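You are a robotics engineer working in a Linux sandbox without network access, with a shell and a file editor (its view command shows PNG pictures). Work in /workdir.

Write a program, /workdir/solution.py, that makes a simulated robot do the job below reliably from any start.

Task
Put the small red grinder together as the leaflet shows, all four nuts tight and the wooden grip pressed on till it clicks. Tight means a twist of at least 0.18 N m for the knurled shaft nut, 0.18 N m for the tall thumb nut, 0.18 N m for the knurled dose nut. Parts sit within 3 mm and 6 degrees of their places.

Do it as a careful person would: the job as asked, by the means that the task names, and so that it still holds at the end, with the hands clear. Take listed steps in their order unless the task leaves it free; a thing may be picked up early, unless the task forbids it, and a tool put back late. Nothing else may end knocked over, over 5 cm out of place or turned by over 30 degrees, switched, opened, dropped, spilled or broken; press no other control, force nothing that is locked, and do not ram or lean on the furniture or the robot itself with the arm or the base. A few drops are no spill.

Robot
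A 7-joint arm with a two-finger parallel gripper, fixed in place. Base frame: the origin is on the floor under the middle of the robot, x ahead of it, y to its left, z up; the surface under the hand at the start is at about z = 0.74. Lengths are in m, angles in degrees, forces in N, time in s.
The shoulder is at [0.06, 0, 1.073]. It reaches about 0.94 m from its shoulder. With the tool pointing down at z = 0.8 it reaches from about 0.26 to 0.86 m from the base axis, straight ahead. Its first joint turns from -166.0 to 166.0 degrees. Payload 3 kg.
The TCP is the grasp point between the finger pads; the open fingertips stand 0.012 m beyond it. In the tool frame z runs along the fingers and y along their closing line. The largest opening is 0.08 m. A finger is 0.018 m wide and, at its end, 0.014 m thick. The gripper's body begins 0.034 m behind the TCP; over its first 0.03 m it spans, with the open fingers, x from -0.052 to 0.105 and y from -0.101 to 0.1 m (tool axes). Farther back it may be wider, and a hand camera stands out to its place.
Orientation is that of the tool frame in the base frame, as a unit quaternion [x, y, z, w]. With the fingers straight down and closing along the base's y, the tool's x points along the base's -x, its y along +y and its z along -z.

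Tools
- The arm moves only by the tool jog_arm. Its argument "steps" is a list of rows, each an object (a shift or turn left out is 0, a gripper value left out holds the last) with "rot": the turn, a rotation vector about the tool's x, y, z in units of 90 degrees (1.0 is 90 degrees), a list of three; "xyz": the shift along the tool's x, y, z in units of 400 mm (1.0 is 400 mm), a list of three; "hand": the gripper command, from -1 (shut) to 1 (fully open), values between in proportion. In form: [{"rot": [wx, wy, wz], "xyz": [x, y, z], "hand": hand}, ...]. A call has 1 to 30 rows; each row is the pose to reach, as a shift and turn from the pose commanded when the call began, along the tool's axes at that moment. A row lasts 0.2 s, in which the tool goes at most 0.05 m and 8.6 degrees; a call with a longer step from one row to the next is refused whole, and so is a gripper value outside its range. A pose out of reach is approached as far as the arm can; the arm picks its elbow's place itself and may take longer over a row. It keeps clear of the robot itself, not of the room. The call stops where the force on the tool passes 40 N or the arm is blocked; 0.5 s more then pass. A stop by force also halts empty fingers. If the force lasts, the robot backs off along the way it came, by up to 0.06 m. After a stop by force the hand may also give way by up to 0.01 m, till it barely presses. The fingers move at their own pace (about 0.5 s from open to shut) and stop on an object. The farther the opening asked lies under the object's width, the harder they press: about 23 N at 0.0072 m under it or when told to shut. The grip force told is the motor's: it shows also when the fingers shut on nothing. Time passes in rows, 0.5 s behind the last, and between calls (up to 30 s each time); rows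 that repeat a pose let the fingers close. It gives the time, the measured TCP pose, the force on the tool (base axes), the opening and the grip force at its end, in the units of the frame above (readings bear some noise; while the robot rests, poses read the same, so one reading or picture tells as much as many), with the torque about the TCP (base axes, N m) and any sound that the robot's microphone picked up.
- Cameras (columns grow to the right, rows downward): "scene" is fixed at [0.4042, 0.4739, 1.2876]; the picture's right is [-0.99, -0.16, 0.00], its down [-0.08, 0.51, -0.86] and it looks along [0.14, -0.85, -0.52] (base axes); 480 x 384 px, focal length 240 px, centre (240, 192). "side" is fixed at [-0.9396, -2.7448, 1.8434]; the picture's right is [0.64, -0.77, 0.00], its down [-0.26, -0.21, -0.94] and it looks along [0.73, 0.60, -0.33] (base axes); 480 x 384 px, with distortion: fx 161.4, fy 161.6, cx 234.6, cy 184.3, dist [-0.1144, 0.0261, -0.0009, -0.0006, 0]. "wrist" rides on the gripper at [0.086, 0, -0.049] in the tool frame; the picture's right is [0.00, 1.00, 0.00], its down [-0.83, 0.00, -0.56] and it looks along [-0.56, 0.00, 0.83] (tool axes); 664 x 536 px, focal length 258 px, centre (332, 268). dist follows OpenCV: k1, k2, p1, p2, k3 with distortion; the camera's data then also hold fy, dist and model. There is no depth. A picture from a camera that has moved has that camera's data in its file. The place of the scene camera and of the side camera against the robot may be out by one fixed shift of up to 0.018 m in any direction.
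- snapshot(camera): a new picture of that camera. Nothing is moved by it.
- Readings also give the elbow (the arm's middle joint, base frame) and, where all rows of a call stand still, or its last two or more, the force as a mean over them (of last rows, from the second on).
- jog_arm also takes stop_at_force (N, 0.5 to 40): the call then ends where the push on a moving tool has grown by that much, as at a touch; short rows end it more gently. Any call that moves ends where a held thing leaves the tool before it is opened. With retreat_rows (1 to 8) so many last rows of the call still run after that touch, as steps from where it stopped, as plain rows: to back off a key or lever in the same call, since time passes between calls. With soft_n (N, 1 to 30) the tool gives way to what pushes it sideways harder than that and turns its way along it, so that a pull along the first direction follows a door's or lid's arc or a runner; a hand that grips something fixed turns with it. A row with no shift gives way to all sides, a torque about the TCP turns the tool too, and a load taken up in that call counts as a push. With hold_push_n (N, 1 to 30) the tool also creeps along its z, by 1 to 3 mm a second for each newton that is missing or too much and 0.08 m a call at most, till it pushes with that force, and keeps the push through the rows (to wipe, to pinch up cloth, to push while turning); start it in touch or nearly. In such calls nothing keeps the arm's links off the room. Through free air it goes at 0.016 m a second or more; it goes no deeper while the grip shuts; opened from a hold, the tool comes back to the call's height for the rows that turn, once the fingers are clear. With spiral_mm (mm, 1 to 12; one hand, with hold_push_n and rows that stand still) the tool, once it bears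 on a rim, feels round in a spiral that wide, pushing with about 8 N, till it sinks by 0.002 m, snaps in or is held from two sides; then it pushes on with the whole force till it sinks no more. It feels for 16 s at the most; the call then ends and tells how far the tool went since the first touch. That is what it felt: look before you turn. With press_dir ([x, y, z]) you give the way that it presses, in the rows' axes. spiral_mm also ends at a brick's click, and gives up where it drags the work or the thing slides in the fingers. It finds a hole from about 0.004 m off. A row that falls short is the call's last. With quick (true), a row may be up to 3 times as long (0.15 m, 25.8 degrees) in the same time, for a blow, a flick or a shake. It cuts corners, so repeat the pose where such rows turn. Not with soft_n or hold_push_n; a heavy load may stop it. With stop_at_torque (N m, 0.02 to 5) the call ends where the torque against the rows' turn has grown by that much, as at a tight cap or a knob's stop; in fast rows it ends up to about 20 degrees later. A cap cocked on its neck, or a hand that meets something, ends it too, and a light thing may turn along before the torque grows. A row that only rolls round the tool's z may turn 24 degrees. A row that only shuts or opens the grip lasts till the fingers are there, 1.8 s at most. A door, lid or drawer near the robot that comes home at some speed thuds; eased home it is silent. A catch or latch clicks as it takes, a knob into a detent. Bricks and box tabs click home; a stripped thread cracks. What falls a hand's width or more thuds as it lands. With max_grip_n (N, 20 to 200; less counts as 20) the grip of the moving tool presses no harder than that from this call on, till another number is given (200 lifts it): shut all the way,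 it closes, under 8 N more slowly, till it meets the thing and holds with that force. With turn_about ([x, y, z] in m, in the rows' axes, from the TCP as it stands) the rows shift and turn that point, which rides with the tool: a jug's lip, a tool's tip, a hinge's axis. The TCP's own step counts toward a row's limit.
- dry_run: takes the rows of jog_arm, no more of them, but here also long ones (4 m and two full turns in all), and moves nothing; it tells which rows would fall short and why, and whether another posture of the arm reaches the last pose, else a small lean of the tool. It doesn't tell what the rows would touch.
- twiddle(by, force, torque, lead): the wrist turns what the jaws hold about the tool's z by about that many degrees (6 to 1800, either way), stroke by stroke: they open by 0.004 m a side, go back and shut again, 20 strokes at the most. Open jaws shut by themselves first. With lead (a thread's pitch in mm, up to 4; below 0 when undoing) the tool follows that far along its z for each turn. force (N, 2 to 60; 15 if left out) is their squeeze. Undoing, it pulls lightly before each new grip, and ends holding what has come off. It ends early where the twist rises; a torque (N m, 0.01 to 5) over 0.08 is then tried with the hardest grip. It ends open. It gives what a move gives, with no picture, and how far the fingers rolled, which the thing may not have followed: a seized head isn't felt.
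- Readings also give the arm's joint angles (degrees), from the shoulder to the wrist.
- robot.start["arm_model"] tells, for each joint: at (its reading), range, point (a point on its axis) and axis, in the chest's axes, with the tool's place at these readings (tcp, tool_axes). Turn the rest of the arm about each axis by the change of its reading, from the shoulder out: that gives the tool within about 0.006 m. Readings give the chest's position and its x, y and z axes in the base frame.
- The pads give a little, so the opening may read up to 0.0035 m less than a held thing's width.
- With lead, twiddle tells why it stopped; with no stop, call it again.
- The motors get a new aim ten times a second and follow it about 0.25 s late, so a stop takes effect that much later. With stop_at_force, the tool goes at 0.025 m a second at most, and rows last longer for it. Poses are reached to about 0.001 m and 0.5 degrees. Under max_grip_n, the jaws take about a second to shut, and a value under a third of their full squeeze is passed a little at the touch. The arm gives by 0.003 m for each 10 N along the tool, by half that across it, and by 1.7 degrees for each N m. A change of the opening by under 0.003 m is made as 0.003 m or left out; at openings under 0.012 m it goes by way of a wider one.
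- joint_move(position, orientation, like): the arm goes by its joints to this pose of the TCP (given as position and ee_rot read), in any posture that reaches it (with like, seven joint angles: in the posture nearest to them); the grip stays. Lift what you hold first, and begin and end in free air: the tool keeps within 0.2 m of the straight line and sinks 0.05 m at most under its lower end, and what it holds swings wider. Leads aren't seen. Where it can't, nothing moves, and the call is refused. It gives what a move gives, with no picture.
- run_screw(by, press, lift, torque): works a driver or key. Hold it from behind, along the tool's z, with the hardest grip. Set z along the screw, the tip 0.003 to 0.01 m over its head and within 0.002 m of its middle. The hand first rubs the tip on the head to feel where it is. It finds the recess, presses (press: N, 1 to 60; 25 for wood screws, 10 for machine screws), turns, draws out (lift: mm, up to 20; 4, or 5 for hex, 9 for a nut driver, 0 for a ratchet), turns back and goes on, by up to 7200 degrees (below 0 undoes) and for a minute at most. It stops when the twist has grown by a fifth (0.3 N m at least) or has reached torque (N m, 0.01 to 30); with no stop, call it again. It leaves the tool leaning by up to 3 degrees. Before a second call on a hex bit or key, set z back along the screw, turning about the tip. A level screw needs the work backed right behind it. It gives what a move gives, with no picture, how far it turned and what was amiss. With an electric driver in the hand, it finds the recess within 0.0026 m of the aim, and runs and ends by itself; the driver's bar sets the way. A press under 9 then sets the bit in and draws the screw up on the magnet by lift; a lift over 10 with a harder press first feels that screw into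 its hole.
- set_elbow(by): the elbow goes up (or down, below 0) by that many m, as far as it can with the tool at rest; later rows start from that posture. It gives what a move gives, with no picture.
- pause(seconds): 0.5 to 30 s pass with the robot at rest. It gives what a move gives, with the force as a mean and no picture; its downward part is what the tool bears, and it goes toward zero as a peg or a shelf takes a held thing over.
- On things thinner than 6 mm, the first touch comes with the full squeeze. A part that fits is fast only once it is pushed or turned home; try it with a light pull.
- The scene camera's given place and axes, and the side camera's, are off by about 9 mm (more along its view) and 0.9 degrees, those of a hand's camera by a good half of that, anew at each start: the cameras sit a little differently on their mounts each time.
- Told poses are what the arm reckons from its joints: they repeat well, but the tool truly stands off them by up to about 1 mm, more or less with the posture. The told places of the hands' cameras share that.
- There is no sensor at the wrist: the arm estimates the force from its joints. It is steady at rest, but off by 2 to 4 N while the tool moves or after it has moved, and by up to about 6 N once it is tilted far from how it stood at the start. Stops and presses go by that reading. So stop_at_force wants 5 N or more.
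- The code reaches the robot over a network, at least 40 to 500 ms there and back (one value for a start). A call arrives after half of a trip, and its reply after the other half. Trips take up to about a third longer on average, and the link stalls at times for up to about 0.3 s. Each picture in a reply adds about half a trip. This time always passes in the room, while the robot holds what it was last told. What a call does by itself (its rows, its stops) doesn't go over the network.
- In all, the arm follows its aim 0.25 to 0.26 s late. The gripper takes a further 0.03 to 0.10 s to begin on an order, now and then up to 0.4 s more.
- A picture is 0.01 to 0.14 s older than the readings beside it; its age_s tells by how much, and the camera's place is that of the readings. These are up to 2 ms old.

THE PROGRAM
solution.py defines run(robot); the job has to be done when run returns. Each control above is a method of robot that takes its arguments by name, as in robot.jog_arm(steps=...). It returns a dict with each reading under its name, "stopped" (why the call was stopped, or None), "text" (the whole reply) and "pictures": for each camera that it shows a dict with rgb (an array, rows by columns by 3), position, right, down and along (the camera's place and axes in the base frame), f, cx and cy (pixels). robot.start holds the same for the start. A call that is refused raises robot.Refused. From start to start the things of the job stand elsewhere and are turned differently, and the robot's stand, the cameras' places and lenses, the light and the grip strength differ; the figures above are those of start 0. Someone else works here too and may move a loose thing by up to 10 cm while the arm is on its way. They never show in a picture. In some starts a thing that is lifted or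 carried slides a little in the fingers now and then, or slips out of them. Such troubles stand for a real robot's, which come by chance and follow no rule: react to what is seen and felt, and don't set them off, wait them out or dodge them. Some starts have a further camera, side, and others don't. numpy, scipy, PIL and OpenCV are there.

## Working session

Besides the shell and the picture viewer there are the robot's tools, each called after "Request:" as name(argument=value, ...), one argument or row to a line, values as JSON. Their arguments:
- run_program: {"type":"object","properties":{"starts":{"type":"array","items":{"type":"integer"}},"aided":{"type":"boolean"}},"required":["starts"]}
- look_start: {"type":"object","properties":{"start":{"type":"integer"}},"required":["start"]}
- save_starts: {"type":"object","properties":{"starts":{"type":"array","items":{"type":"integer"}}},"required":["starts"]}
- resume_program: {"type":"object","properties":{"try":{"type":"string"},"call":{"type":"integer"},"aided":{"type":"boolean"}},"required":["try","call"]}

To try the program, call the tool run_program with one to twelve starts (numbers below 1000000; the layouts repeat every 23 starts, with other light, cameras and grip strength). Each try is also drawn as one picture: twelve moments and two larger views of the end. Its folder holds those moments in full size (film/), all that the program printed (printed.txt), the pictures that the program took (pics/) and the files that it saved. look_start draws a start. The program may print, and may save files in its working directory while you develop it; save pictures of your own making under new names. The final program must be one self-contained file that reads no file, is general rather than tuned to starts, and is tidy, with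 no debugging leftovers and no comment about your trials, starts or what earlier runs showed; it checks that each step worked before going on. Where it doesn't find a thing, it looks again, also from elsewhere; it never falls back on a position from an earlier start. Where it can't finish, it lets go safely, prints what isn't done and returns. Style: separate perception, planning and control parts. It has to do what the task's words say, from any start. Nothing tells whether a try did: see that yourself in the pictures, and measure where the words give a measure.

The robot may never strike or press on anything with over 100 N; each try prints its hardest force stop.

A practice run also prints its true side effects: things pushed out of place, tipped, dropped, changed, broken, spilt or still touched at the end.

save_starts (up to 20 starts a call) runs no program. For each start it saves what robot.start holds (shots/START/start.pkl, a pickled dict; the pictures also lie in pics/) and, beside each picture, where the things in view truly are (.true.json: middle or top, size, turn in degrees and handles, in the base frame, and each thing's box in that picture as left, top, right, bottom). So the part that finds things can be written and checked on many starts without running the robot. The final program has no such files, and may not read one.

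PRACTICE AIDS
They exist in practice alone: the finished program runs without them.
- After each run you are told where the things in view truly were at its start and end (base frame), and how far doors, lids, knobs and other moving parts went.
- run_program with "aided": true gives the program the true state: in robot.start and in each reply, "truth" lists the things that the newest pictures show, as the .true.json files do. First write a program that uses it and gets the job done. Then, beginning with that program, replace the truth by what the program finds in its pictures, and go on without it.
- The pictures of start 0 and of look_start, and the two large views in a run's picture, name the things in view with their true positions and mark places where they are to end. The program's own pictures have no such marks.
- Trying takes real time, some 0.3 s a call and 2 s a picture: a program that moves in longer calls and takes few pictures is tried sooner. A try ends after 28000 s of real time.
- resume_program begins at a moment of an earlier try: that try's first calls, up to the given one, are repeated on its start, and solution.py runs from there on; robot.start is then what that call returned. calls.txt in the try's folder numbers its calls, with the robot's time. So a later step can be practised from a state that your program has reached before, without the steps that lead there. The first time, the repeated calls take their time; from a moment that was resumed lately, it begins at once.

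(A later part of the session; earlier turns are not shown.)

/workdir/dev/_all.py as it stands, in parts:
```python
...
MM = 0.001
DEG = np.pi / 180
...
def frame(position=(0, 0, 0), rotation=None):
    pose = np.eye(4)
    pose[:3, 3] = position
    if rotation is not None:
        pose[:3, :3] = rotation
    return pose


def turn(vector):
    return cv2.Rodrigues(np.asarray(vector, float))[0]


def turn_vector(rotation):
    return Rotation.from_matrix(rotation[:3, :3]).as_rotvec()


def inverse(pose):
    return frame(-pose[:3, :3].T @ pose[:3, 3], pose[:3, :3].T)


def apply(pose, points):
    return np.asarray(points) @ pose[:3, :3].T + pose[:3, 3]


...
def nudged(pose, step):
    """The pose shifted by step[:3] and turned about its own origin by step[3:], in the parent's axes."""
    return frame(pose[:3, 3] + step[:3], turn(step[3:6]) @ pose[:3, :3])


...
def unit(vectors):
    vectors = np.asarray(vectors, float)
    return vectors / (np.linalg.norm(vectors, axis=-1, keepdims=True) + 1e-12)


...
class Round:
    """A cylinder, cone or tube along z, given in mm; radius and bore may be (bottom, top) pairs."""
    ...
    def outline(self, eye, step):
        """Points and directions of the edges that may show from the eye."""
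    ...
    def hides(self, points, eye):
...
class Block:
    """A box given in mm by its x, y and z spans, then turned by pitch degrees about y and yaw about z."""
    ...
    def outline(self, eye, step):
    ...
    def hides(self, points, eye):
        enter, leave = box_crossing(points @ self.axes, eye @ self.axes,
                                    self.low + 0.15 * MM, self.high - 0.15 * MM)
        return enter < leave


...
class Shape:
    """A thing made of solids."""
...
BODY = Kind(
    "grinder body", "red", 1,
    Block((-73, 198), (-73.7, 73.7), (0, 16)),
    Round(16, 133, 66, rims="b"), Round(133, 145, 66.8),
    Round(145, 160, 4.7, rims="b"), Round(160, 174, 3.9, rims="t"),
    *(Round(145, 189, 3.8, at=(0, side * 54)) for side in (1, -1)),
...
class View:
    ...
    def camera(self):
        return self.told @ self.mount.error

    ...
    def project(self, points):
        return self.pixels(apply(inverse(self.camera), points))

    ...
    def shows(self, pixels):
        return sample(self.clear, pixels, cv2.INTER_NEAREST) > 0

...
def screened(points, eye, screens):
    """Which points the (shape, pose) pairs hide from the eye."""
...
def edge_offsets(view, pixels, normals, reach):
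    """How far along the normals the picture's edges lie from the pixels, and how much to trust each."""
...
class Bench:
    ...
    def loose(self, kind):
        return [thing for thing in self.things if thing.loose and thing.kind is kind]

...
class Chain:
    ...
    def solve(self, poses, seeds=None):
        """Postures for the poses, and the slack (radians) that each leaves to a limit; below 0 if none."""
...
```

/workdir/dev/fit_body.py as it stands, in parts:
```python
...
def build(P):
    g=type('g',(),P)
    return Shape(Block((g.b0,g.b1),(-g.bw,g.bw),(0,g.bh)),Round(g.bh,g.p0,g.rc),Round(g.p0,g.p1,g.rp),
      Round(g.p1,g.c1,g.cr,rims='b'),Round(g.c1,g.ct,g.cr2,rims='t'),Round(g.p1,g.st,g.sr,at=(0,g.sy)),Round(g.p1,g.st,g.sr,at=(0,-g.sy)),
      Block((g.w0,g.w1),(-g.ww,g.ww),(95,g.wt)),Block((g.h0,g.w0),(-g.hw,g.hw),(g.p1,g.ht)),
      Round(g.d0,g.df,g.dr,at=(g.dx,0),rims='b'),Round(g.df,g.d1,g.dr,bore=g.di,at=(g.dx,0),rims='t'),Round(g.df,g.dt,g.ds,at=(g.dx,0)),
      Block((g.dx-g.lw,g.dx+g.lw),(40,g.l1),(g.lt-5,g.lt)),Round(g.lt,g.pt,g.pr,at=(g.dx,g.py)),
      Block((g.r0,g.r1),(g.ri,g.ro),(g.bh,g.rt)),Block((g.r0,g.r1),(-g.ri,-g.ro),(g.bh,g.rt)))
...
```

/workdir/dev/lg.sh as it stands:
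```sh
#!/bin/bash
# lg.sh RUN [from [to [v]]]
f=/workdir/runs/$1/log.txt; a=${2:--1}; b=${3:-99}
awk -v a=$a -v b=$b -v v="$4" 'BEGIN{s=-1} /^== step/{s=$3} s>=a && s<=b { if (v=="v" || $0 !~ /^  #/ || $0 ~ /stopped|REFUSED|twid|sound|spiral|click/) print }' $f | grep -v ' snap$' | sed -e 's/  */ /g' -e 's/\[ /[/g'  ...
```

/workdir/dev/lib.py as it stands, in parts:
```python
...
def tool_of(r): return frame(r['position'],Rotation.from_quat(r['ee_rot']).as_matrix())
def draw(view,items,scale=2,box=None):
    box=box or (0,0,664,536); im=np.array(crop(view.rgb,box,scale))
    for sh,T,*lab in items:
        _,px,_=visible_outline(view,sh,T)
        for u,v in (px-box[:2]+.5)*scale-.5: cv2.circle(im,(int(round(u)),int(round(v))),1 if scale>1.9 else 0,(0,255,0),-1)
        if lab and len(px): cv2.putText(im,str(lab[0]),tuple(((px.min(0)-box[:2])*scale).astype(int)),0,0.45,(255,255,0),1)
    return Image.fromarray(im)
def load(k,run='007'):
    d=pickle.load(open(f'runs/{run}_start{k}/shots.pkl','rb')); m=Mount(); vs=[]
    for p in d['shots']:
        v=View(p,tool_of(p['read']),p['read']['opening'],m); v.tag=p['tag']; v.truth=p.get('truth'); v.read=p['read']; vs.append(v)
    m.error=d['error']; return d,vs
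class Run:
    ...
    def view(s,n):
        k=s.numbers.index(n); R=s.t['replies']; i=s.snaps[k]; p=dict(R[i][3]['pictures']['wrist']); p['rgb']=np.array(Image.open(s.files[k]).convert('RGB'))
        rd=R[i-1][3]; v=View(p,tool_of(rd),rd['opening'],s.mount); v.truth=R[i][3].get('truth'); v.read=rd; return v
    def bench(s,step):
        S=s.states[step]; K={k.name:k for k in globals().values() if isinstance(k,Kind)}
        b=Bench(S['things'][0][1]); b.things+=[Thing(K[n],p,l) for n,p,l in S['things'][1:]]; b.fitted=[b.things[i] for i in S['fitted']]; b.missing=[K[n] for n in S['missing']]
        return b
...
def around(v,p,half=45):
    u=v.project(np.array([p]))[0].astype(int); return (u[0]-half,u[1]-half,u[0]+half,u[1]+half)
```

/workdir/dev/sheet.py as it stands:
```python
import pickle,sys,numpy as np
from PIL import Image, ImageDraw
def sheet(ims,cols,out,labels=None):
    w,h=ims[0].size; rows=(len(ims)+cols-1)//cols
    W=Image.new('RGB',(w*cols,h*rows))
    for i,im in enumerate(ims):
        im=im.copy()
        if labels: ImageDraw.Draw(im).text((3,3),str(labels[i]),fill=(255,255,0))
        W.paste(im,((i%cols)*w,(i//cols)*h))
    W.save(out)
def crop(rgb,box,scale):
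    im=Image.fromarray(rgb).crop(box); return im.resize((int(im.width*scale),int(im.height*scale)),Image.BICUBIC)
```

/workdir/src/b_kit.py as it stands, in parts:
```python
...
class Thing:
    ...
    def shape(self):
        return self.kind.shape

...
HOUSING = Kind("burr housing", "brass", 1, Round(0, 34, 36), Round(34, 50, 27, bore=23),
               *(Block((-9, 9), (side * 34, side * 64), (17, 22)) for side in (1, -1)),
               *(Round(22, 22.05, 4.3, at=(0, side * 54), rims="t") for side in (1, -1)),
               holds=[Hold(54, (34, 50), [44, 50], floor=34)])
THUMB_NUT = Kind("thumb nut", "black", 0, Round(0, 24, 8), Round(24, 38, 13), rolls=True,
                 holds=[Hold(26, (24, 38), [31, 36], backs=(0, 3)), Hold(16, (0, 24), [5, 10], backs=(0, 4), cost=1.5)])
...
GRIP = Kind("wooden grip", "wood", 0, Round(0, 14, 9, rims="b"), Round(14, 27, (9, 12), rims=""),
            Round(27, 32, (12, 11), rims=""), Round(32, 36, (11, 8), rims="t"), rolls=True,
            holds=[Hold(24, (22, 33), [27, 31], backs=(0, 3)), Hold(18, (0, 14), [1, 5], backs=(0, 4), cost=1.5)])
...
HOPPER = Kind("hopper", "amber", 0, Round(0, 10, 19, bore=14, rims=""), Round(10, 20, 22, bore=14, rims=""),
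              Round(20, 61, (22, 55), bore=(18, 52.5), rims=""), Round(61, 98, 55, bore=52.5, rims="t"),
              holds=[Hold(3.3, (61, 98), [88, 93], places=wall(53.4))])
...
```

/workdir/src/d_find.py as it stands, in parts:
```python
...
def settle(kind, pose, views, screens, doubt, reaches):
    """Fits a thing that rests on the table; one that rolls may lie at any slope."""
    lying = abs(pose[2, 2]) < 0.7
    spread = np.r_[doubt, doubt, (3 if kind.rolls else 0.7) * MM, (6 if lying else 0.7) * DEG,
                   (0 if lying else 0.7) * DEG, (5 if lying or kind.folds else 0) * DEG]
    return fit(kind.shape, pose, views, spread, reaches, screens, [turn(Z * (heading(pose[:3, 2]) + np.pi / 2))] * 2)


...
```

View /workdir/runs/010_start11/film.png

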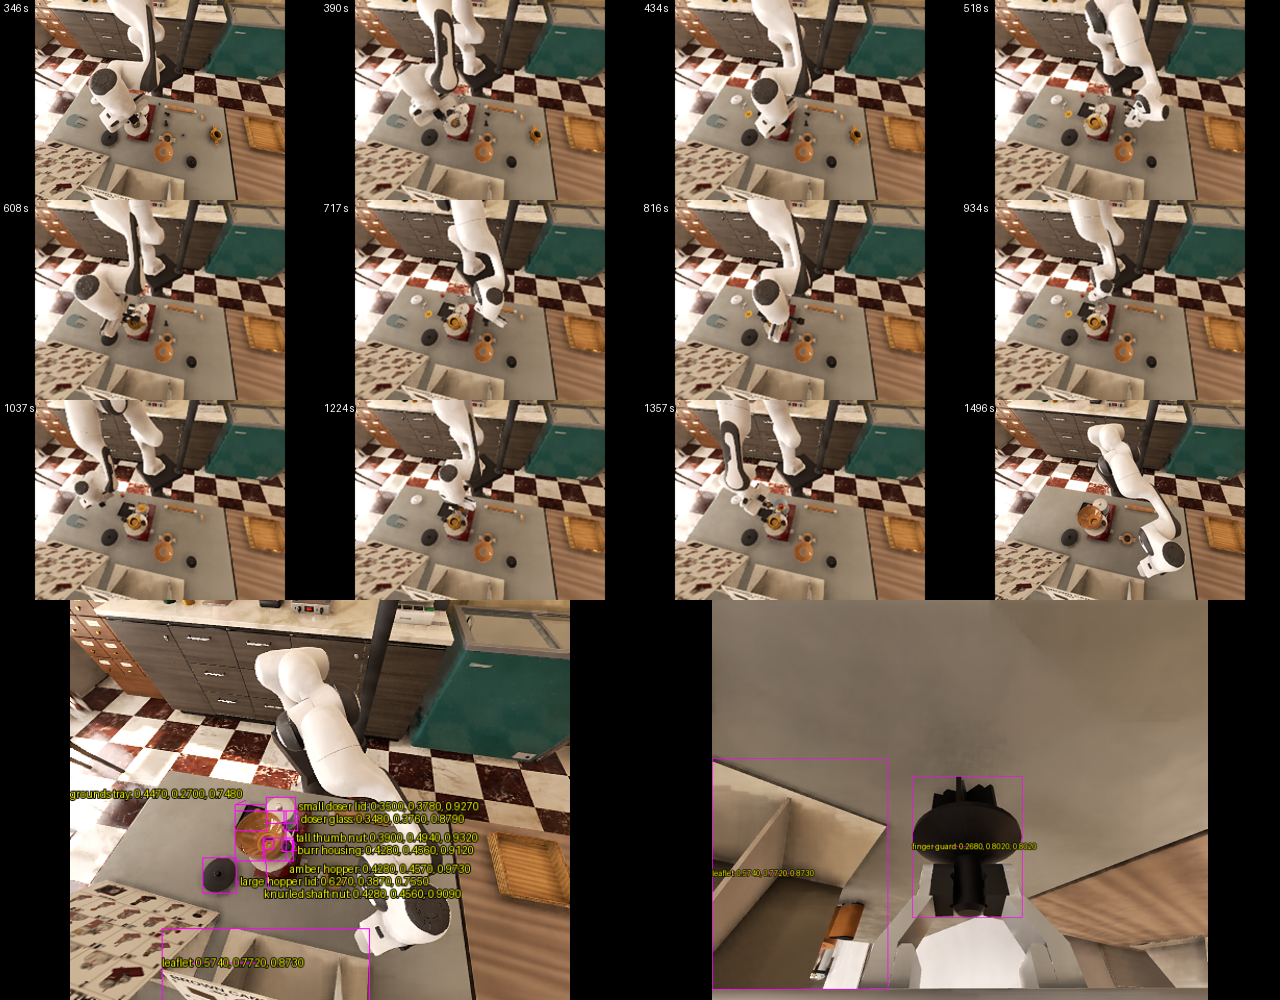

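```bash
cd /workdir
cat > dev/t.py <<'E'
from lib import *
r=Run('010_start11'); print(r.numbers)
b=r.body
ims=[]
def add(n,K,seat,half,yaw=0):
    v=r.view(n); T=b@frame(np.array(seat)*MM,turn(Z*yaw*DEG)); box=around(v,apply(T,K.shape.middle),half); ims.append(draw(v,[(K.shape,T)],420/2/half,box))
add(225,HOUSING,(0,0,147),130); add(228,HOUSING,(0,0,147),130); add(262,THUMB_NUT,(0,54,173),80)
add(491,GRIP,(112,90,90),60);add(494,GRIP,(112,90,90),60); add(554,HOPPER,(0,0,184),130)
sheet(ims,3,'v/a.png')
E
python3 dev/t.py
```

```text
[139, 142, 146, 152, 156, 164, 167, 170, 173, 177, 183, 187, 194, 197, 200, 203, 207, 213, 217, 225, 228, 231, 234, 238, 244, 248, 262, 265, 268, 271, 275, 281, 285, 299, 302, 305, 308, 312, 318, 322, 329, 332, 335, 338, 342, 348, 352, 359, 362, 365, 368, 372, 378, 382, 389, 392, 395, 398, 402, 408, 412, 427, 430, 433, 436, 440, 446, 449, 456, 459, 462, 465, 469, 475, 479, 491, 494, 497, 500, 504, 510, 514, 521, 524, 527, 530, 534, 540, 544, 551, 554, 557, 560, 564, 570]
```

View /workdir/v/a.png

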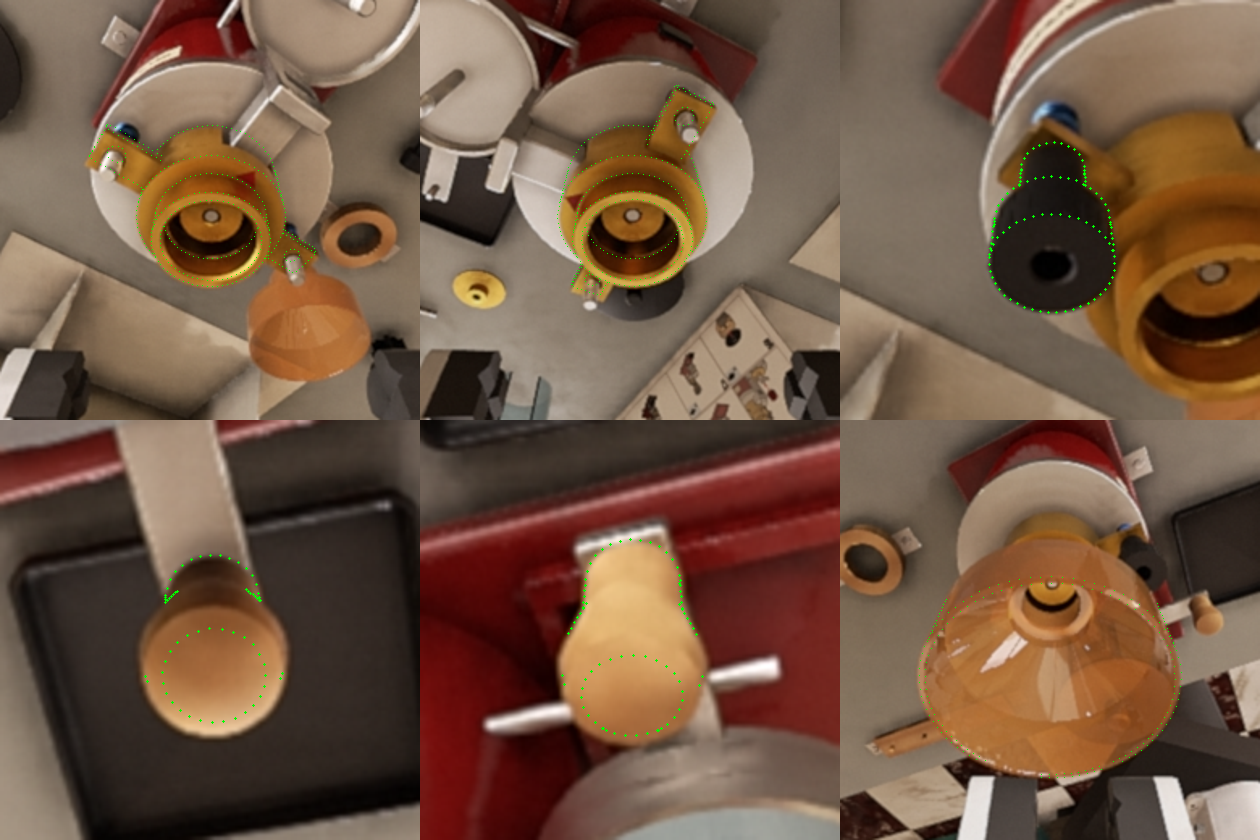

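```bash
cd /workdir && W=150 dev/lg.sh 010_start11 12 13 v | sed -e 's/ q\[[^]]*\]//g' | grep -v '^ body' | head -48; python3 - <<'E'
import pickle
t=pickle.load(open('/workdir/runs/010_start11/trace.pkl','rb'))
for r in t['replies']:
    if r[0] in (487,220): print(r[3]['text'][-700:]); print([k for k in r[3]])
E
```

```text
== step 12 doser glass (call 430)
 #431 [13] t1272 [-12.9 392.5 177.4] l0 F[-0.2 0.8 1.6] o41.7 g0
 #434 [15] t1277 [-12.6 453.7 177.4] l1 F[-0.5 0.6 2.] o41.7 g0
 confirm doser glass True s0.88 n2 d[-0.1 -0.9 -0.4] r[-0.3 0.3 1.9] TRUTH off[-0.3 2.7 -0.3] tilt0 yaw99
 confirm small lid True s0.89 n2 d[1.3 -0.1 0.4] r[0.3 0.3 -0.] TRUTH off[0.8 -0.1 -0.8] tilt0 yaw-64
 plan 0s doser glass direct 0.6 [c0.1 lean0 w4 o17 at[-38.3 443. 39.3]] -> [c0.5 lean0 w4 o17 at[112. -0. 139.] q[48 1 0 144 0
 #437 [1] h17 t1280 [-12.6 454. 177.3] l1 F[-0.8 0.5 1.8] o16.6 g0
 #438 [5] t1282 [-81.9 443.8 118.1] l0 F[0.3 -0.7 0.3] o16.6 g0
 confirm doser glass True s0.85 n3 d[-0.1 -0.1 0.] r[-0.1 -0. -0.2] TRUTH off[-0.4 2.7 -0.4] tilt0 yaw99
 #441 [1] t1284 [-81.8 443.5 113.6] l0 F[0.9 -0.7 1.7] o16.6 g0
 #442 [8, 6.0] t1286 [-81.8 443.7 74.3] l0 F[-0.1 0.6 1.8] o16.6 g0
 #443 [1] h0 t1287 [-81.6 443.7 74.3] l0 F[-0.1 0.4 1.8] o3.3 g25
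 #444 [6, 12] t1289 [-81.6 443.4 99.4] l0 F[0.2 0.8 -1.3] o3.3 g26
 load doser glass s0.61 d[-1.2 0.2 2.6] r[-0.1 -0.2 1.9] TRUTH off[-0.9 2.6 -0.1] tilt0 yaw97
 #447 [28] t1296 [118.1 39.4 263.7] l0 F[0.5 -0.8 -0.4] o3.2 g25
 load doser glass s0.75 d[0.1 -0.2 0.] r[0.2 0. 0.2] TRUTH off[2.1 0.3 -0.] tilt1 yaw1
 #450 [1] t1298 [118.4 39.8 254.7] l1 F[0.8 -0.2 1.5] o3.2 g25
 #451 [17, 6.0] t1303 [117.4 40.5 174.4] l1 F[0.2 -0.6 2.2] o3.3 g25 stopped in row 17 (force)
 #452 [1] h17 t1304 [117.4 40.5 174.4] l1 F[0.3 -0.1 1.6] o17.3 g0
 #453 [8, 12] t1306 [117.7 39.7 210.3] l1 F[-0.1 -0.5 0.1] o17.3 g0
 #454 [12] t1309 [104.4 26. 257.6] l0 F[0.4 0. 0.2] o17.3 g0
 #457 [15] t1314 [117.8 -16.3 257.7] l1 F[0.3 -0.8 0.4] o17.3 g0
 inspect doser glass s0.68 at[111.4 -0.1 100.5] d[-0.6 -0.1 0.5] r[0.1 -0.1 1.4] TRUTH off[2.5 -0.2 -0.5] tilt0 yaw1
== step 13 wooden grip (call 459)
 #460 [18] t1320 [174.8 -424.1 104.9] l0 F[1. 0.7 0.8] o17.3 g0
 #463 [15] t1325 [185.4 -441.9 105.] l1 F[0.7 -0.4 0.2] o17.3 g0
 confirm wooden grip True s0.71 n2 d[1.8 1.8 2.9] r[8. -7.8 -0.4] TRUTH off[1.9 0.4 0.7] tilt82 yaw164
 plan 0s wooden grip direct 4.6 [c0.9 lean28 w24 o37 at[166.1 -437.8 10.3]] -> [c3.2 lean53 w24 o37 at[112. 90. 108.] q[2
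 #466 [1] h37 t1328 [185.5 -441.9 104.9] l1 F[0.8 -0.3 0.3] o37.4 g0
 #467 [30] t1334 [177.1 -437.4 62.1] l28 F[1.5 0. -1.2] o37.4 g0
 confirm wooden grip True s0.86 n3 d[-1.1 -1.2 1.1] r[0.2 -0.1 0.1] TRUTH off[0.3 0.3 -0.3] tilt82 yaw164
 #470 [1] t1336 [179. -437.6 58.] l28 F[1.8 0.2 -0.2] o37.4 g0
 #471 [9, 6.0] t1338 [178.5 -437.3 17.] l28 F[0.9 -0.6 1.1] o37.4 g0
 #472 [1] h0 t1340 [178.5 -437.3 17.1] l28 F[0.9 -0.5 1.2] o22.5 g25
 #473 [6, 12] t1341 [178.3 -437.3 41.6] l28 F[1.1 -0.8 -1.6] o22.5 g24
 load wooden grip s0.58 d[0.4 0.3 0.4] r[-0.1 -4. 0.2] TRUTH off[0.3 -0.2 0.] tilt82 yaw163
 #476 [29] t1349 [111.8 93.2 269.8] l48 F[-1.5 -2.4 -0.8] o22.5 g25
 #477 [25, 8] t1354 [111.4 92.8 145.] l48 F[-0.2 -1.7 -0.2] o22.5 g25
 load wooden grip s0.78 d[-0.1 -0.2 -0.1] r[-0.1 -1.3 0.1] TRUTH off[-0.4 -0.9 0.9] tilt6 yaw11
 #480 [1] t1357 [112.1 92.9 137.1] l47 F[-0.9 -2.2 -0.1] o22.5 g25
 #481 [4, 6.0] t1358 [112.6 93. 121.8] l47 F[-1.3 -2.6 3.4] o22.5 g25 stopped in row 4 (force)
 #482 [1] h37 t1359 [112.5 92.9 121.8] l47 F[-0.9 -2. 0.2] o37.5 g0
 #483 [8, 12] t1361 [112.4 92.3 160.7] l47 F[-0.4 -1.7 -0.8] o37.5 g0
 #484 [1] h0 t1362 [112.4 92.3 160.7] l47 F[-0.4 -1.7 -0.8] o0.0 g18
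 #485 [30] t1369 [116.8 94.3 205.3] l4 F[0.5 -0.2 0.2] o0.0 g17
 #486 [7] t1371 [111.5 89.2 170.9] l0 F[0.7 -0.2 2.1] o0.0 g17
 #487 [9, 28] t1373 [110.9 89.2 140.4] l0 F[-1. -0.5 4.1] o0.0 g0 heard: snap stopped in row 9: the force on the tool passed 
 #488 [4, 12] t1375 [110.8 89.8 158.2] l0 F[-0.3 -0.5 -0.4] o0.0 g0
time: 490.3
position: [0.4284, 0.4565, 0.9344]
ee_rot: [-0.614, 0.789, 0.004, -0.004]
force: [1.3, -0.8, -1.2]
mean force: [0.4, 1.91, 5.19]
ft_torque: [0.19, 0.29, -0.13]
opening: 0.0539
grasp_force: 24.6
joint angles: [45.9, 16.5, 5.3, 118.2, -1.4, 45.8, -23.8]
elbow: [0.172, 0.1259, 1.3532]
joints allow a turn about the tool's z of: [150.0, -220.0]
the tool went since the first touch: [0.0013, -0.0011, -0.0182]
chest position: [0.0, -0.0001, 1.0729]
chest axes: [[1.0, 0.0, 0.0], [0.0, 1.0, 0.0], [0.0, 0.0, 1.0]]
stopped in row 3: it sank and bears again, or is held from two sides; the commanded pose is now the measured one
['stopped', 'text', 'time', 'position', 'ee_rot', 'force', 'mean force', 'ft_torque', 'opening', 'grasp_force', 'joint angles', 'elbow', "joints allow a turn about the tool's z of", 'the tool went since the first touch', 'chest position', 'chest axes', 'stopped in row 3', 'truth', 'pictures']
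time: 1373.4
position: [0.4124, 0.3147, 0.8804]
ee_rot: [0.499, 0.866, -0.002, 0.003]
force: [-1.0, -0.5, 4.1]
ft_torque: [0.14, 0.11, -0.13]
opening: 0.0
grasp_force: 0.1
joint angles: [11.5, 7.9, 29.4, 142.6, -8.3, 30.9, 107.7]
elbow: [0.1638, 0.063, 1.376]
joints allow a turn about the tool's z of: [10.0, -350.0]
chest position: [-0.0001, -0.0001, 1.0729]
chest axes: [[1.0, 0.0, 0.0001], [0.0, 1.0, 0.0], [-0.0001, 0.0, 1.0]]
heard: snap
stops so far: 1, the hardest at 40 N
stopped in row 9: the force on the tool passed its limit at 40 N (the readings are from after the stop); the commanded pose is now the measured one
['stopped', 'text', 'time', 'position', 'ee_rot', 'force', 'ft_torque', 'opening', 'grasp_force', 'joint angles', 'elbow', "joints allow a turn about the tool's z of", 'chest position', 'chest axes', 'heard', 'stops so far', 'stopped in row 9', 'truth', 'pictures']
```

```bash
cd /workdir && cat > dev/refit.py <<'E'
"""refit(build,P,sig,groups): groups = [(views,pose,spread6,screens)]; fits drawing dimensions with the poses"""
from lib import *
import _all
def refit(build,P,sig,groups,reaches=(4,3,2,1.5,1.5,1.2)):
    lp0,c0=_all.line_points,Round.circle
    def lp(a,b,step):
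        sh=(np.arange(10)[:,None]+.5)/10; return a+sh*(b-a),np.tile(unit(b-a),(10,1))
    _all.line_points=lp; Round.circle=lambda s,r,z,step:c0(s,r,z,2*np.pi*r/50.5)
    def pts(sh,eye): return map(np.vstack,zip(*(e for s in sh.solids for e in s.outline(eye,0.003))))
    keys=list(sig); x=np.zeros(len(keys)+6*len(groups)); S=np.r_[[sig[k] for k in keys],np.concatenate([g[2] for g in groups])]
    def state(x):
        y=x*S; return build({**P,**{k:P[k]+y[i] for i,k in enumerate(keys)}}),[nudged(g[1],y[len(keys)+6*i:][:6]) for i,g in enumerate(groups)]
    for R in reaches:
        sh,Ts=state(x); obs=[]
        for gi,g in enumerate(groups):
            for v in g[0]:
                eye=apply(inverse(Ts[gi]),v.camera[:3,3]); p,w=pts(sh,eye); W=apply(Ts[gi],p); uv=v.project(W); d=v.project(apply(Ts[gi],p+w*1e-4))-uv; n=unit(np.c_[-d[:,1],d[:,0]])
                m=~sh.hides(p,eye)&v.shows(uv)&~screened(W,v.camera[:3,3],g[3])
                if m.any(): off,tr=edge_offsets(v,uv[m],n[m],R); obs.append((gi,v,eye,m,uv[m]+off[:,None]*n[m],n[m],tr))
        def res(x):
            sh,Ts=state(x); o=[]
            for gi,v,eye,m,tg,n,w in obs:
                p,_=pts(sh,eye); o.append(((v.project(apply(Ts[gi],p[m]))-tg)*n).sum(1) if len(p)==len(m) else np.zeros(m.sum()))
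            return np.concatenate(o)
        w0=np.concatenate([o[6] for o in obs]); r0=res(x); J=np.array([(res(x+e*.01)-r0)/.01 if s else 0*r0 for e,s in zip(np.eye(len(x)),S)]).T; J[abs(J)>80]=0; dx=0*x
        for it in range(8):
            r=r0+J@dx; w=w0/(1+(r/(0.3*R))**2); H=J.T@(w[:,None]*J)+np.eye(len(x)); dx=-np.linalg.solve(H,J.T@(w*r0)+x)
        x+=dx
    _all.line_points,Round.circle=lp0,c0
    sd=np.sqrt(np.diag(np.linalg.inv(H)))*S
    print({k:f'{P[k]+x[i]*S[i]:.2f}+-{sd[i]:.2f}' for i,k in enumerate(keys)},'res',np.median(abs(r[w0>.5])).round(2))
    for i in range(len(groups)): print('  ',(x*S)[len(keys)+6*i:][:6]/np.r_[[MM]*3,[DEG]*3])
    return state(x)
E
cat > dev/t.py <<'E'
from refit import *
r=Run('010_start11'); b=r.body; V=r.view
S=np.r_[MM,MM,0,0,0,2*DEG]
def hs(P): return Shape(Round(0,P['h'],P['r']),Round(P['h'],50,P['rn'],bore=P['b']),*(Block((-P['w'],P['w']),(s*34,s*P['l']),(P['z0'],P['z1'])) for s in (1,-1)),*(Round(P['z1'],P['z1']+.05,P['hole'],at=(0,s*54),rims='t') for s in (1,-1)))
th=r.bench(5).loose(HOUSING)[0]
g=[([V(200),V(203),V(207)],th.pose,S,()),([V(225),V(228)],b@frame((0,0,.147)),S,[(BODY.shape,b)])]
P=dict(h=34,r=36,rn=27,b=23,w=9,l=64,z0=19,z1=24,hole=4.3)
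sh,Ts=refit(hs,P,dict(h=2,r=1,rn=1,b=1,w=1,l=1,z0=3,z1=3,hole=1),g)
ims=[draw(v,[(sh,Ts[0])],2.1,around(v,th.middle,100)) for v in g[0][0]]
th=r.bench(13).loose(GRIP)[0]
for n in (462,465,469): v=V(n); ims.append(draw(v,[(GRIP.shape,th.pose)],4.2,around(v,th.middle,50)))
sheet(ims,3,'v/a.png')
E
python3 dev/t.py
```

```text
{'h': '33.52+-0.14', 'r': '35.85+-0.06', 'rn': '26.92+-0.05', 'b': '22.71+-0.06', 'w': '10.06+-0.05', 'l': '63.84+-0.08', 'z0': '25.46+-0.15', 'z1': '25.43+-0.15', 'hole': '4.30+-1.00'} res 0.28
   [ 0.117 -0.899  0.     0.     0.    -0.163]
   [0.481 0.501 0.    0.    0.    0.621]
```

View /workdir/v/a.png

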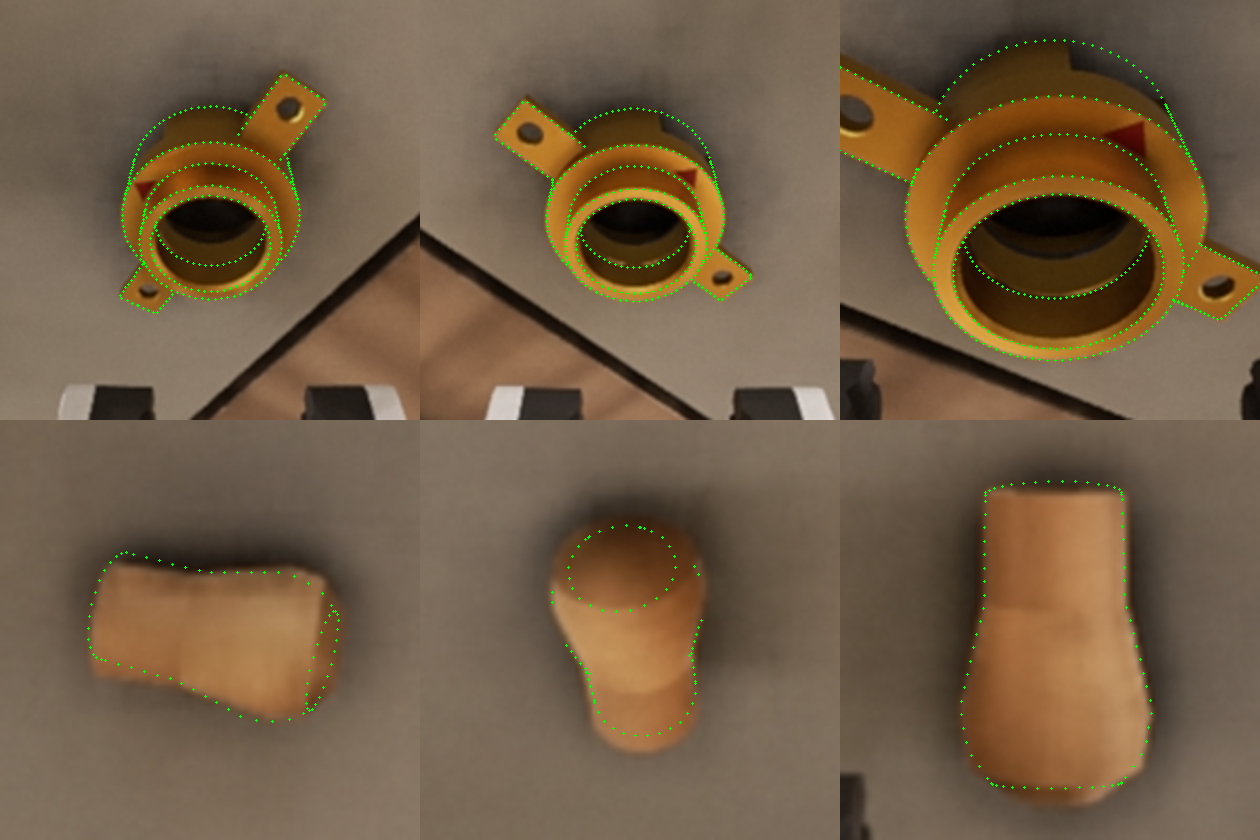

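```bash
cd /workdir && cat > dev/t.py <<'E'
from lib import *
r=Run('010_start11'); R=r.t['replies']
rows=[]; prev=None; aim=r.states[3]['aim']
for n,name,kw,rep in R:
    if name=='snapshot': continue
    T=tool_of(rep)
    if name=='pause':
        if prev is not None: rows.append(('pause',n,0,(T[:3,3]-prev[:3,3])*1000,turn_vector(T@inverse(prev))/DEG,None))
    elif name=='jog_arm' and not rep['stopped'] and 'spiral_mm' not in kw:
        s=kw['steps'][-1]; M=frame(np.array(s.get('xyz',[0,0,0]))*.4,turn(np.array(s.get('rot',[0,0,0]))*90*DEG)); a2=aim@M
        rows.append(('jog',n,np.linalg.norm(M[:3,3])*1000,(T[:3,3]-a2[:3,3])*1000,turn_vector(T@inverse(a2))/DEG,(a2[:3,3]-aim[:3,3])*1000)); aim=a2
    else: aim=T; rows.append(('reset',n,0,np.zeros(3),np.zeros(3),None))
    prev=T
np.set_printoptions(precision=1)
P=np.array([np.r_[x[3],x[4]] for x in rows if x[0]=='pause']); print('pause drift rms',P.std(0).round(2),abs(P).max(0))
for x in rows:
    if 300<x[1]<395 and x[0]!='pause' and (x[2]>0 or x[0]=='reset'): print(x[1],x[0],'' if x[5] is None else x[5].round().astype(int),x[3],x[4])
E
python3 dev/t.py
```

```text
pause drift rms [0.2 0.2 0.2 0.1 0.1 0.1] [0.7 0.7 0.7 0.3 0.3 0.4]
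303 jog [-101 -267 -144] [ 0.1 -0.5 -0.7] [-0.2 -0.   0.1]
306 jog [ 56  -5 -12] [ 0.1 -0.2  0.1] [0.2 0.  0.1]
310 jog [-52   5 -55] [-0.2 -0.2 -0.2] [ 0.1 -0.1  0.2]
313 jog [ 0  0 -5] [-0.2 -0.   0.4] [-0.1 -0.2  0.2]
314 jog [  0   0 -26] [-0.1 -0.1  0.3] [-0.1 -0.2  0.2]
316 jog [ 0  0 25] [ 0.6 -0.5 -0.2] [-0.1 -0.1 -0. ]
319 jog [ 59 147 175] [-0.3 -0.2  0.5] [ 0.2 -0.2  0.2]
320 jog [  0   0 -32] [-0.3 -0.1 -0. ] [ 0.2 -0.1  0.2]
323 jog [-1  0 -8] [ 0.4 -0.3 -0. ] [-0.1 -0.1 -0.1]
324 reset  [0. 0. 0.] [0. 0. 0.]
326 jog [ 0  0 26] [-0.7 -0.5 -0.4] [0. 0. 0.]
327 jog [-13  -7  52] [-0.7 -0.3 -0.5] [-0.1  0.   0.2]
330 jog [ 53 -10  37] [-0.9 -0.5  0.1] [0.2 0.1 0.2]
333 jog [ 201 -162 -131] [1.  0.5 0.1] [0.  0.1 0.5]
336 jog [-31  17   0] [-0.2  0.4  0.1] [ 0.2 -0.   0.1]
340 jog [ 21   5 -59] [0.1 1.1 0.1] [-0.1 -0.   0.5]
343 jog [ 0  0 -5] [ 0.4  1.1 -0.6] [-0.2 -0.   0.3]
344 jog [  0   0 -29] [0.2 0.6 0.1] [-0.2 -0.   0.3]
346 jog [ 0  0 25] [-0.1  0.6 -0.5] [-0.2 -0.   0.3]
349 jog [-230  158  175] [-1.5 -0.6 -0.2] [0.1 0.1 0.3]
350 jog [  0   0 -31] [-0.7 -1.1  0.1] [0.2 0.1 0. ]
353 jog [ 0  0 -7] [-0.5 -0.3  0.3] [-0.3 -0.2  0.1]
354 reset  [0. 0. 0.] [0. 0. 0.]
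356 jog [ 0  0 29] [-0.6 -0.2 -0.6] [0. 0. 0.]
357 jog [  3 -13  48] [-0.8  0.3 -0.1] [-0.2 -0.1 -0.2]
360 jog [-12  19   0] [-0.3 -0.2 -0.6] [ 0.1  0.2 -0.4]
363 jog [ 214 -246 -107] [-0.9 -0.3 -0.2] [ 0.1  0.2 -0.1]
366 jog [ 10 -29   0] [-1.1 -0.5 -0.5] [-0.   0.1  0.1]
370 jog [  7  20 -58] [-0.8 -1.4 -0.2] [-0.2 -0.1  0. ]
373 jog [ 0  0 -5] [-0.8 -0.9 -0.1] [-0.3 -0.  -0.1]
374 jog [  0   0 -28] [-1.4 -0.3 -0.9] [-0.3  0.  -0. ]
376 jog [ 0  0 25] [-1.  -0.8 -0.3] [ 0.2 -0.3  0. ]
379 jog [-221  250  175] [-0.6 -0.1 -0.2] [ 0.1  0.  -0.2]
380 jog [  0   0 -32] [-0.4 -0.4 -0.2] [ 0.1  0.2 -0.3]
383 jog [-1  0 -7] [-0.3  0.3  0.1] [-0.  -0.1  0.1]
384 reset  [0. 0. 0.] [0. 0. 0.]
386 jog [ 0  0 27] [ 0.2 -0.2 -0.1] [-0.1 -0.  -0.4]
387 jog [ 8 -7 47] [ 0.1 -0.2  0.5] [ 0.   0.1 -0.4]
390 jog [-14   1   0] [-0.2 -0.3  0.5] [ 0.1 -0.2 -0.6]
393 jog [  84 -233 -124] [-1.7 -0.8 -0.3] [ 0.4  0.2 -0.1]
```

```bash
cd /workdir && cat > dev/t.py <<'E'
from refit import *
r=Run('010_start11'); b=r.body; V=r.view
def gp(P): return Shape(Round(0,P['a'],P['r0'],rims='b'),Round(P['a'],P['b'],(P['r0'],P['r1']),rims=''),Round(P['b'],P['c'],(P['r1'],P['r2']),rims='t'),Round(P['c'],36,(P['r2'],P['r3']),rims=''))
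th=r.bench(13).loose(GRIP)[0]; vs=[V(462),V(465),V(469)]
T=th.pose
for i in range(3): T=settle(GRIP,T,vs,(),2*MM,(5,4,3,2,1.5))
g=[(vs,T,np.r_[MM,MM,MM,3*DEG,3*DEG,3*DEG],()),([V(491),V(494)],b@frame((.112,.09,.09)),np.r_[MM,MM,2*MM,0,0,0],[(BODY.shape,b)])]
P=dict(a=12.5,b=26,c=33,r0=9,r1=12,r2=10.5,r3=4)
sh,Ts=refit(gp,P,dict(a=2,b=2,c=2,r0=.5,r1=.5,r2=1,r3=2),g); print(np.degrees(np.arccos(Ts[0][2,2])),apply(Ts[0],sh.middle))
ims=[draw(v,[(sh,Ts[0])],3.2,around(v,th.middle,50)) for v in vs]+[draw(V(494),[(sh,Ts[1])],3.2,around(V(494),apply(Ts[1],sh.middle),50))]
d,vs=load(11); P=apply(d['body'],[.1,0,.02])
best=sorted(vs,key=lambda v:-apply(inverse(d['body']),v.camera[:3,3])[0]+abs(apply(inverse(d['body']),v.camera[:3,3])[1]))[:2]
for v in best: ims.append(draw(v,[(BODY.shape,d['body'])],2,around(v,P,80)))
for n in (302,305):
    v=V(n); ims.append(crop(v.rgb,around(v,P,80),2))
sheet(ims,4,'v/a.png')
E
python3 dev/t.py; ls v | head -80 | tr '\n' ' '
```

```text
{'a': '13.35+-0.75', 'b': '27.83+-0.49', 'c': '33.96+-0.15', 'r0': '9.13+-0.07', 'r1': '12.22+-0.09', 'r2': '11.11+-0.07', 'r3': '4.00+-2.00'} res 0.23
   [ 0.049  0.035 -0.014  0.867 -0.871 -0.241]
   [ 0.111 -0.168  0.835  0.     0.     0.   ]
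82.10402385597367 [-0.     0.647  0.751]
a.png b.png c.png d.png f1.txt f2.txt l0.png l1.png l2.png l3.png l4.png l5.png l6.png m0.png m1.png m2.png o1.txt o2.txt prof sc.png x.py 
```

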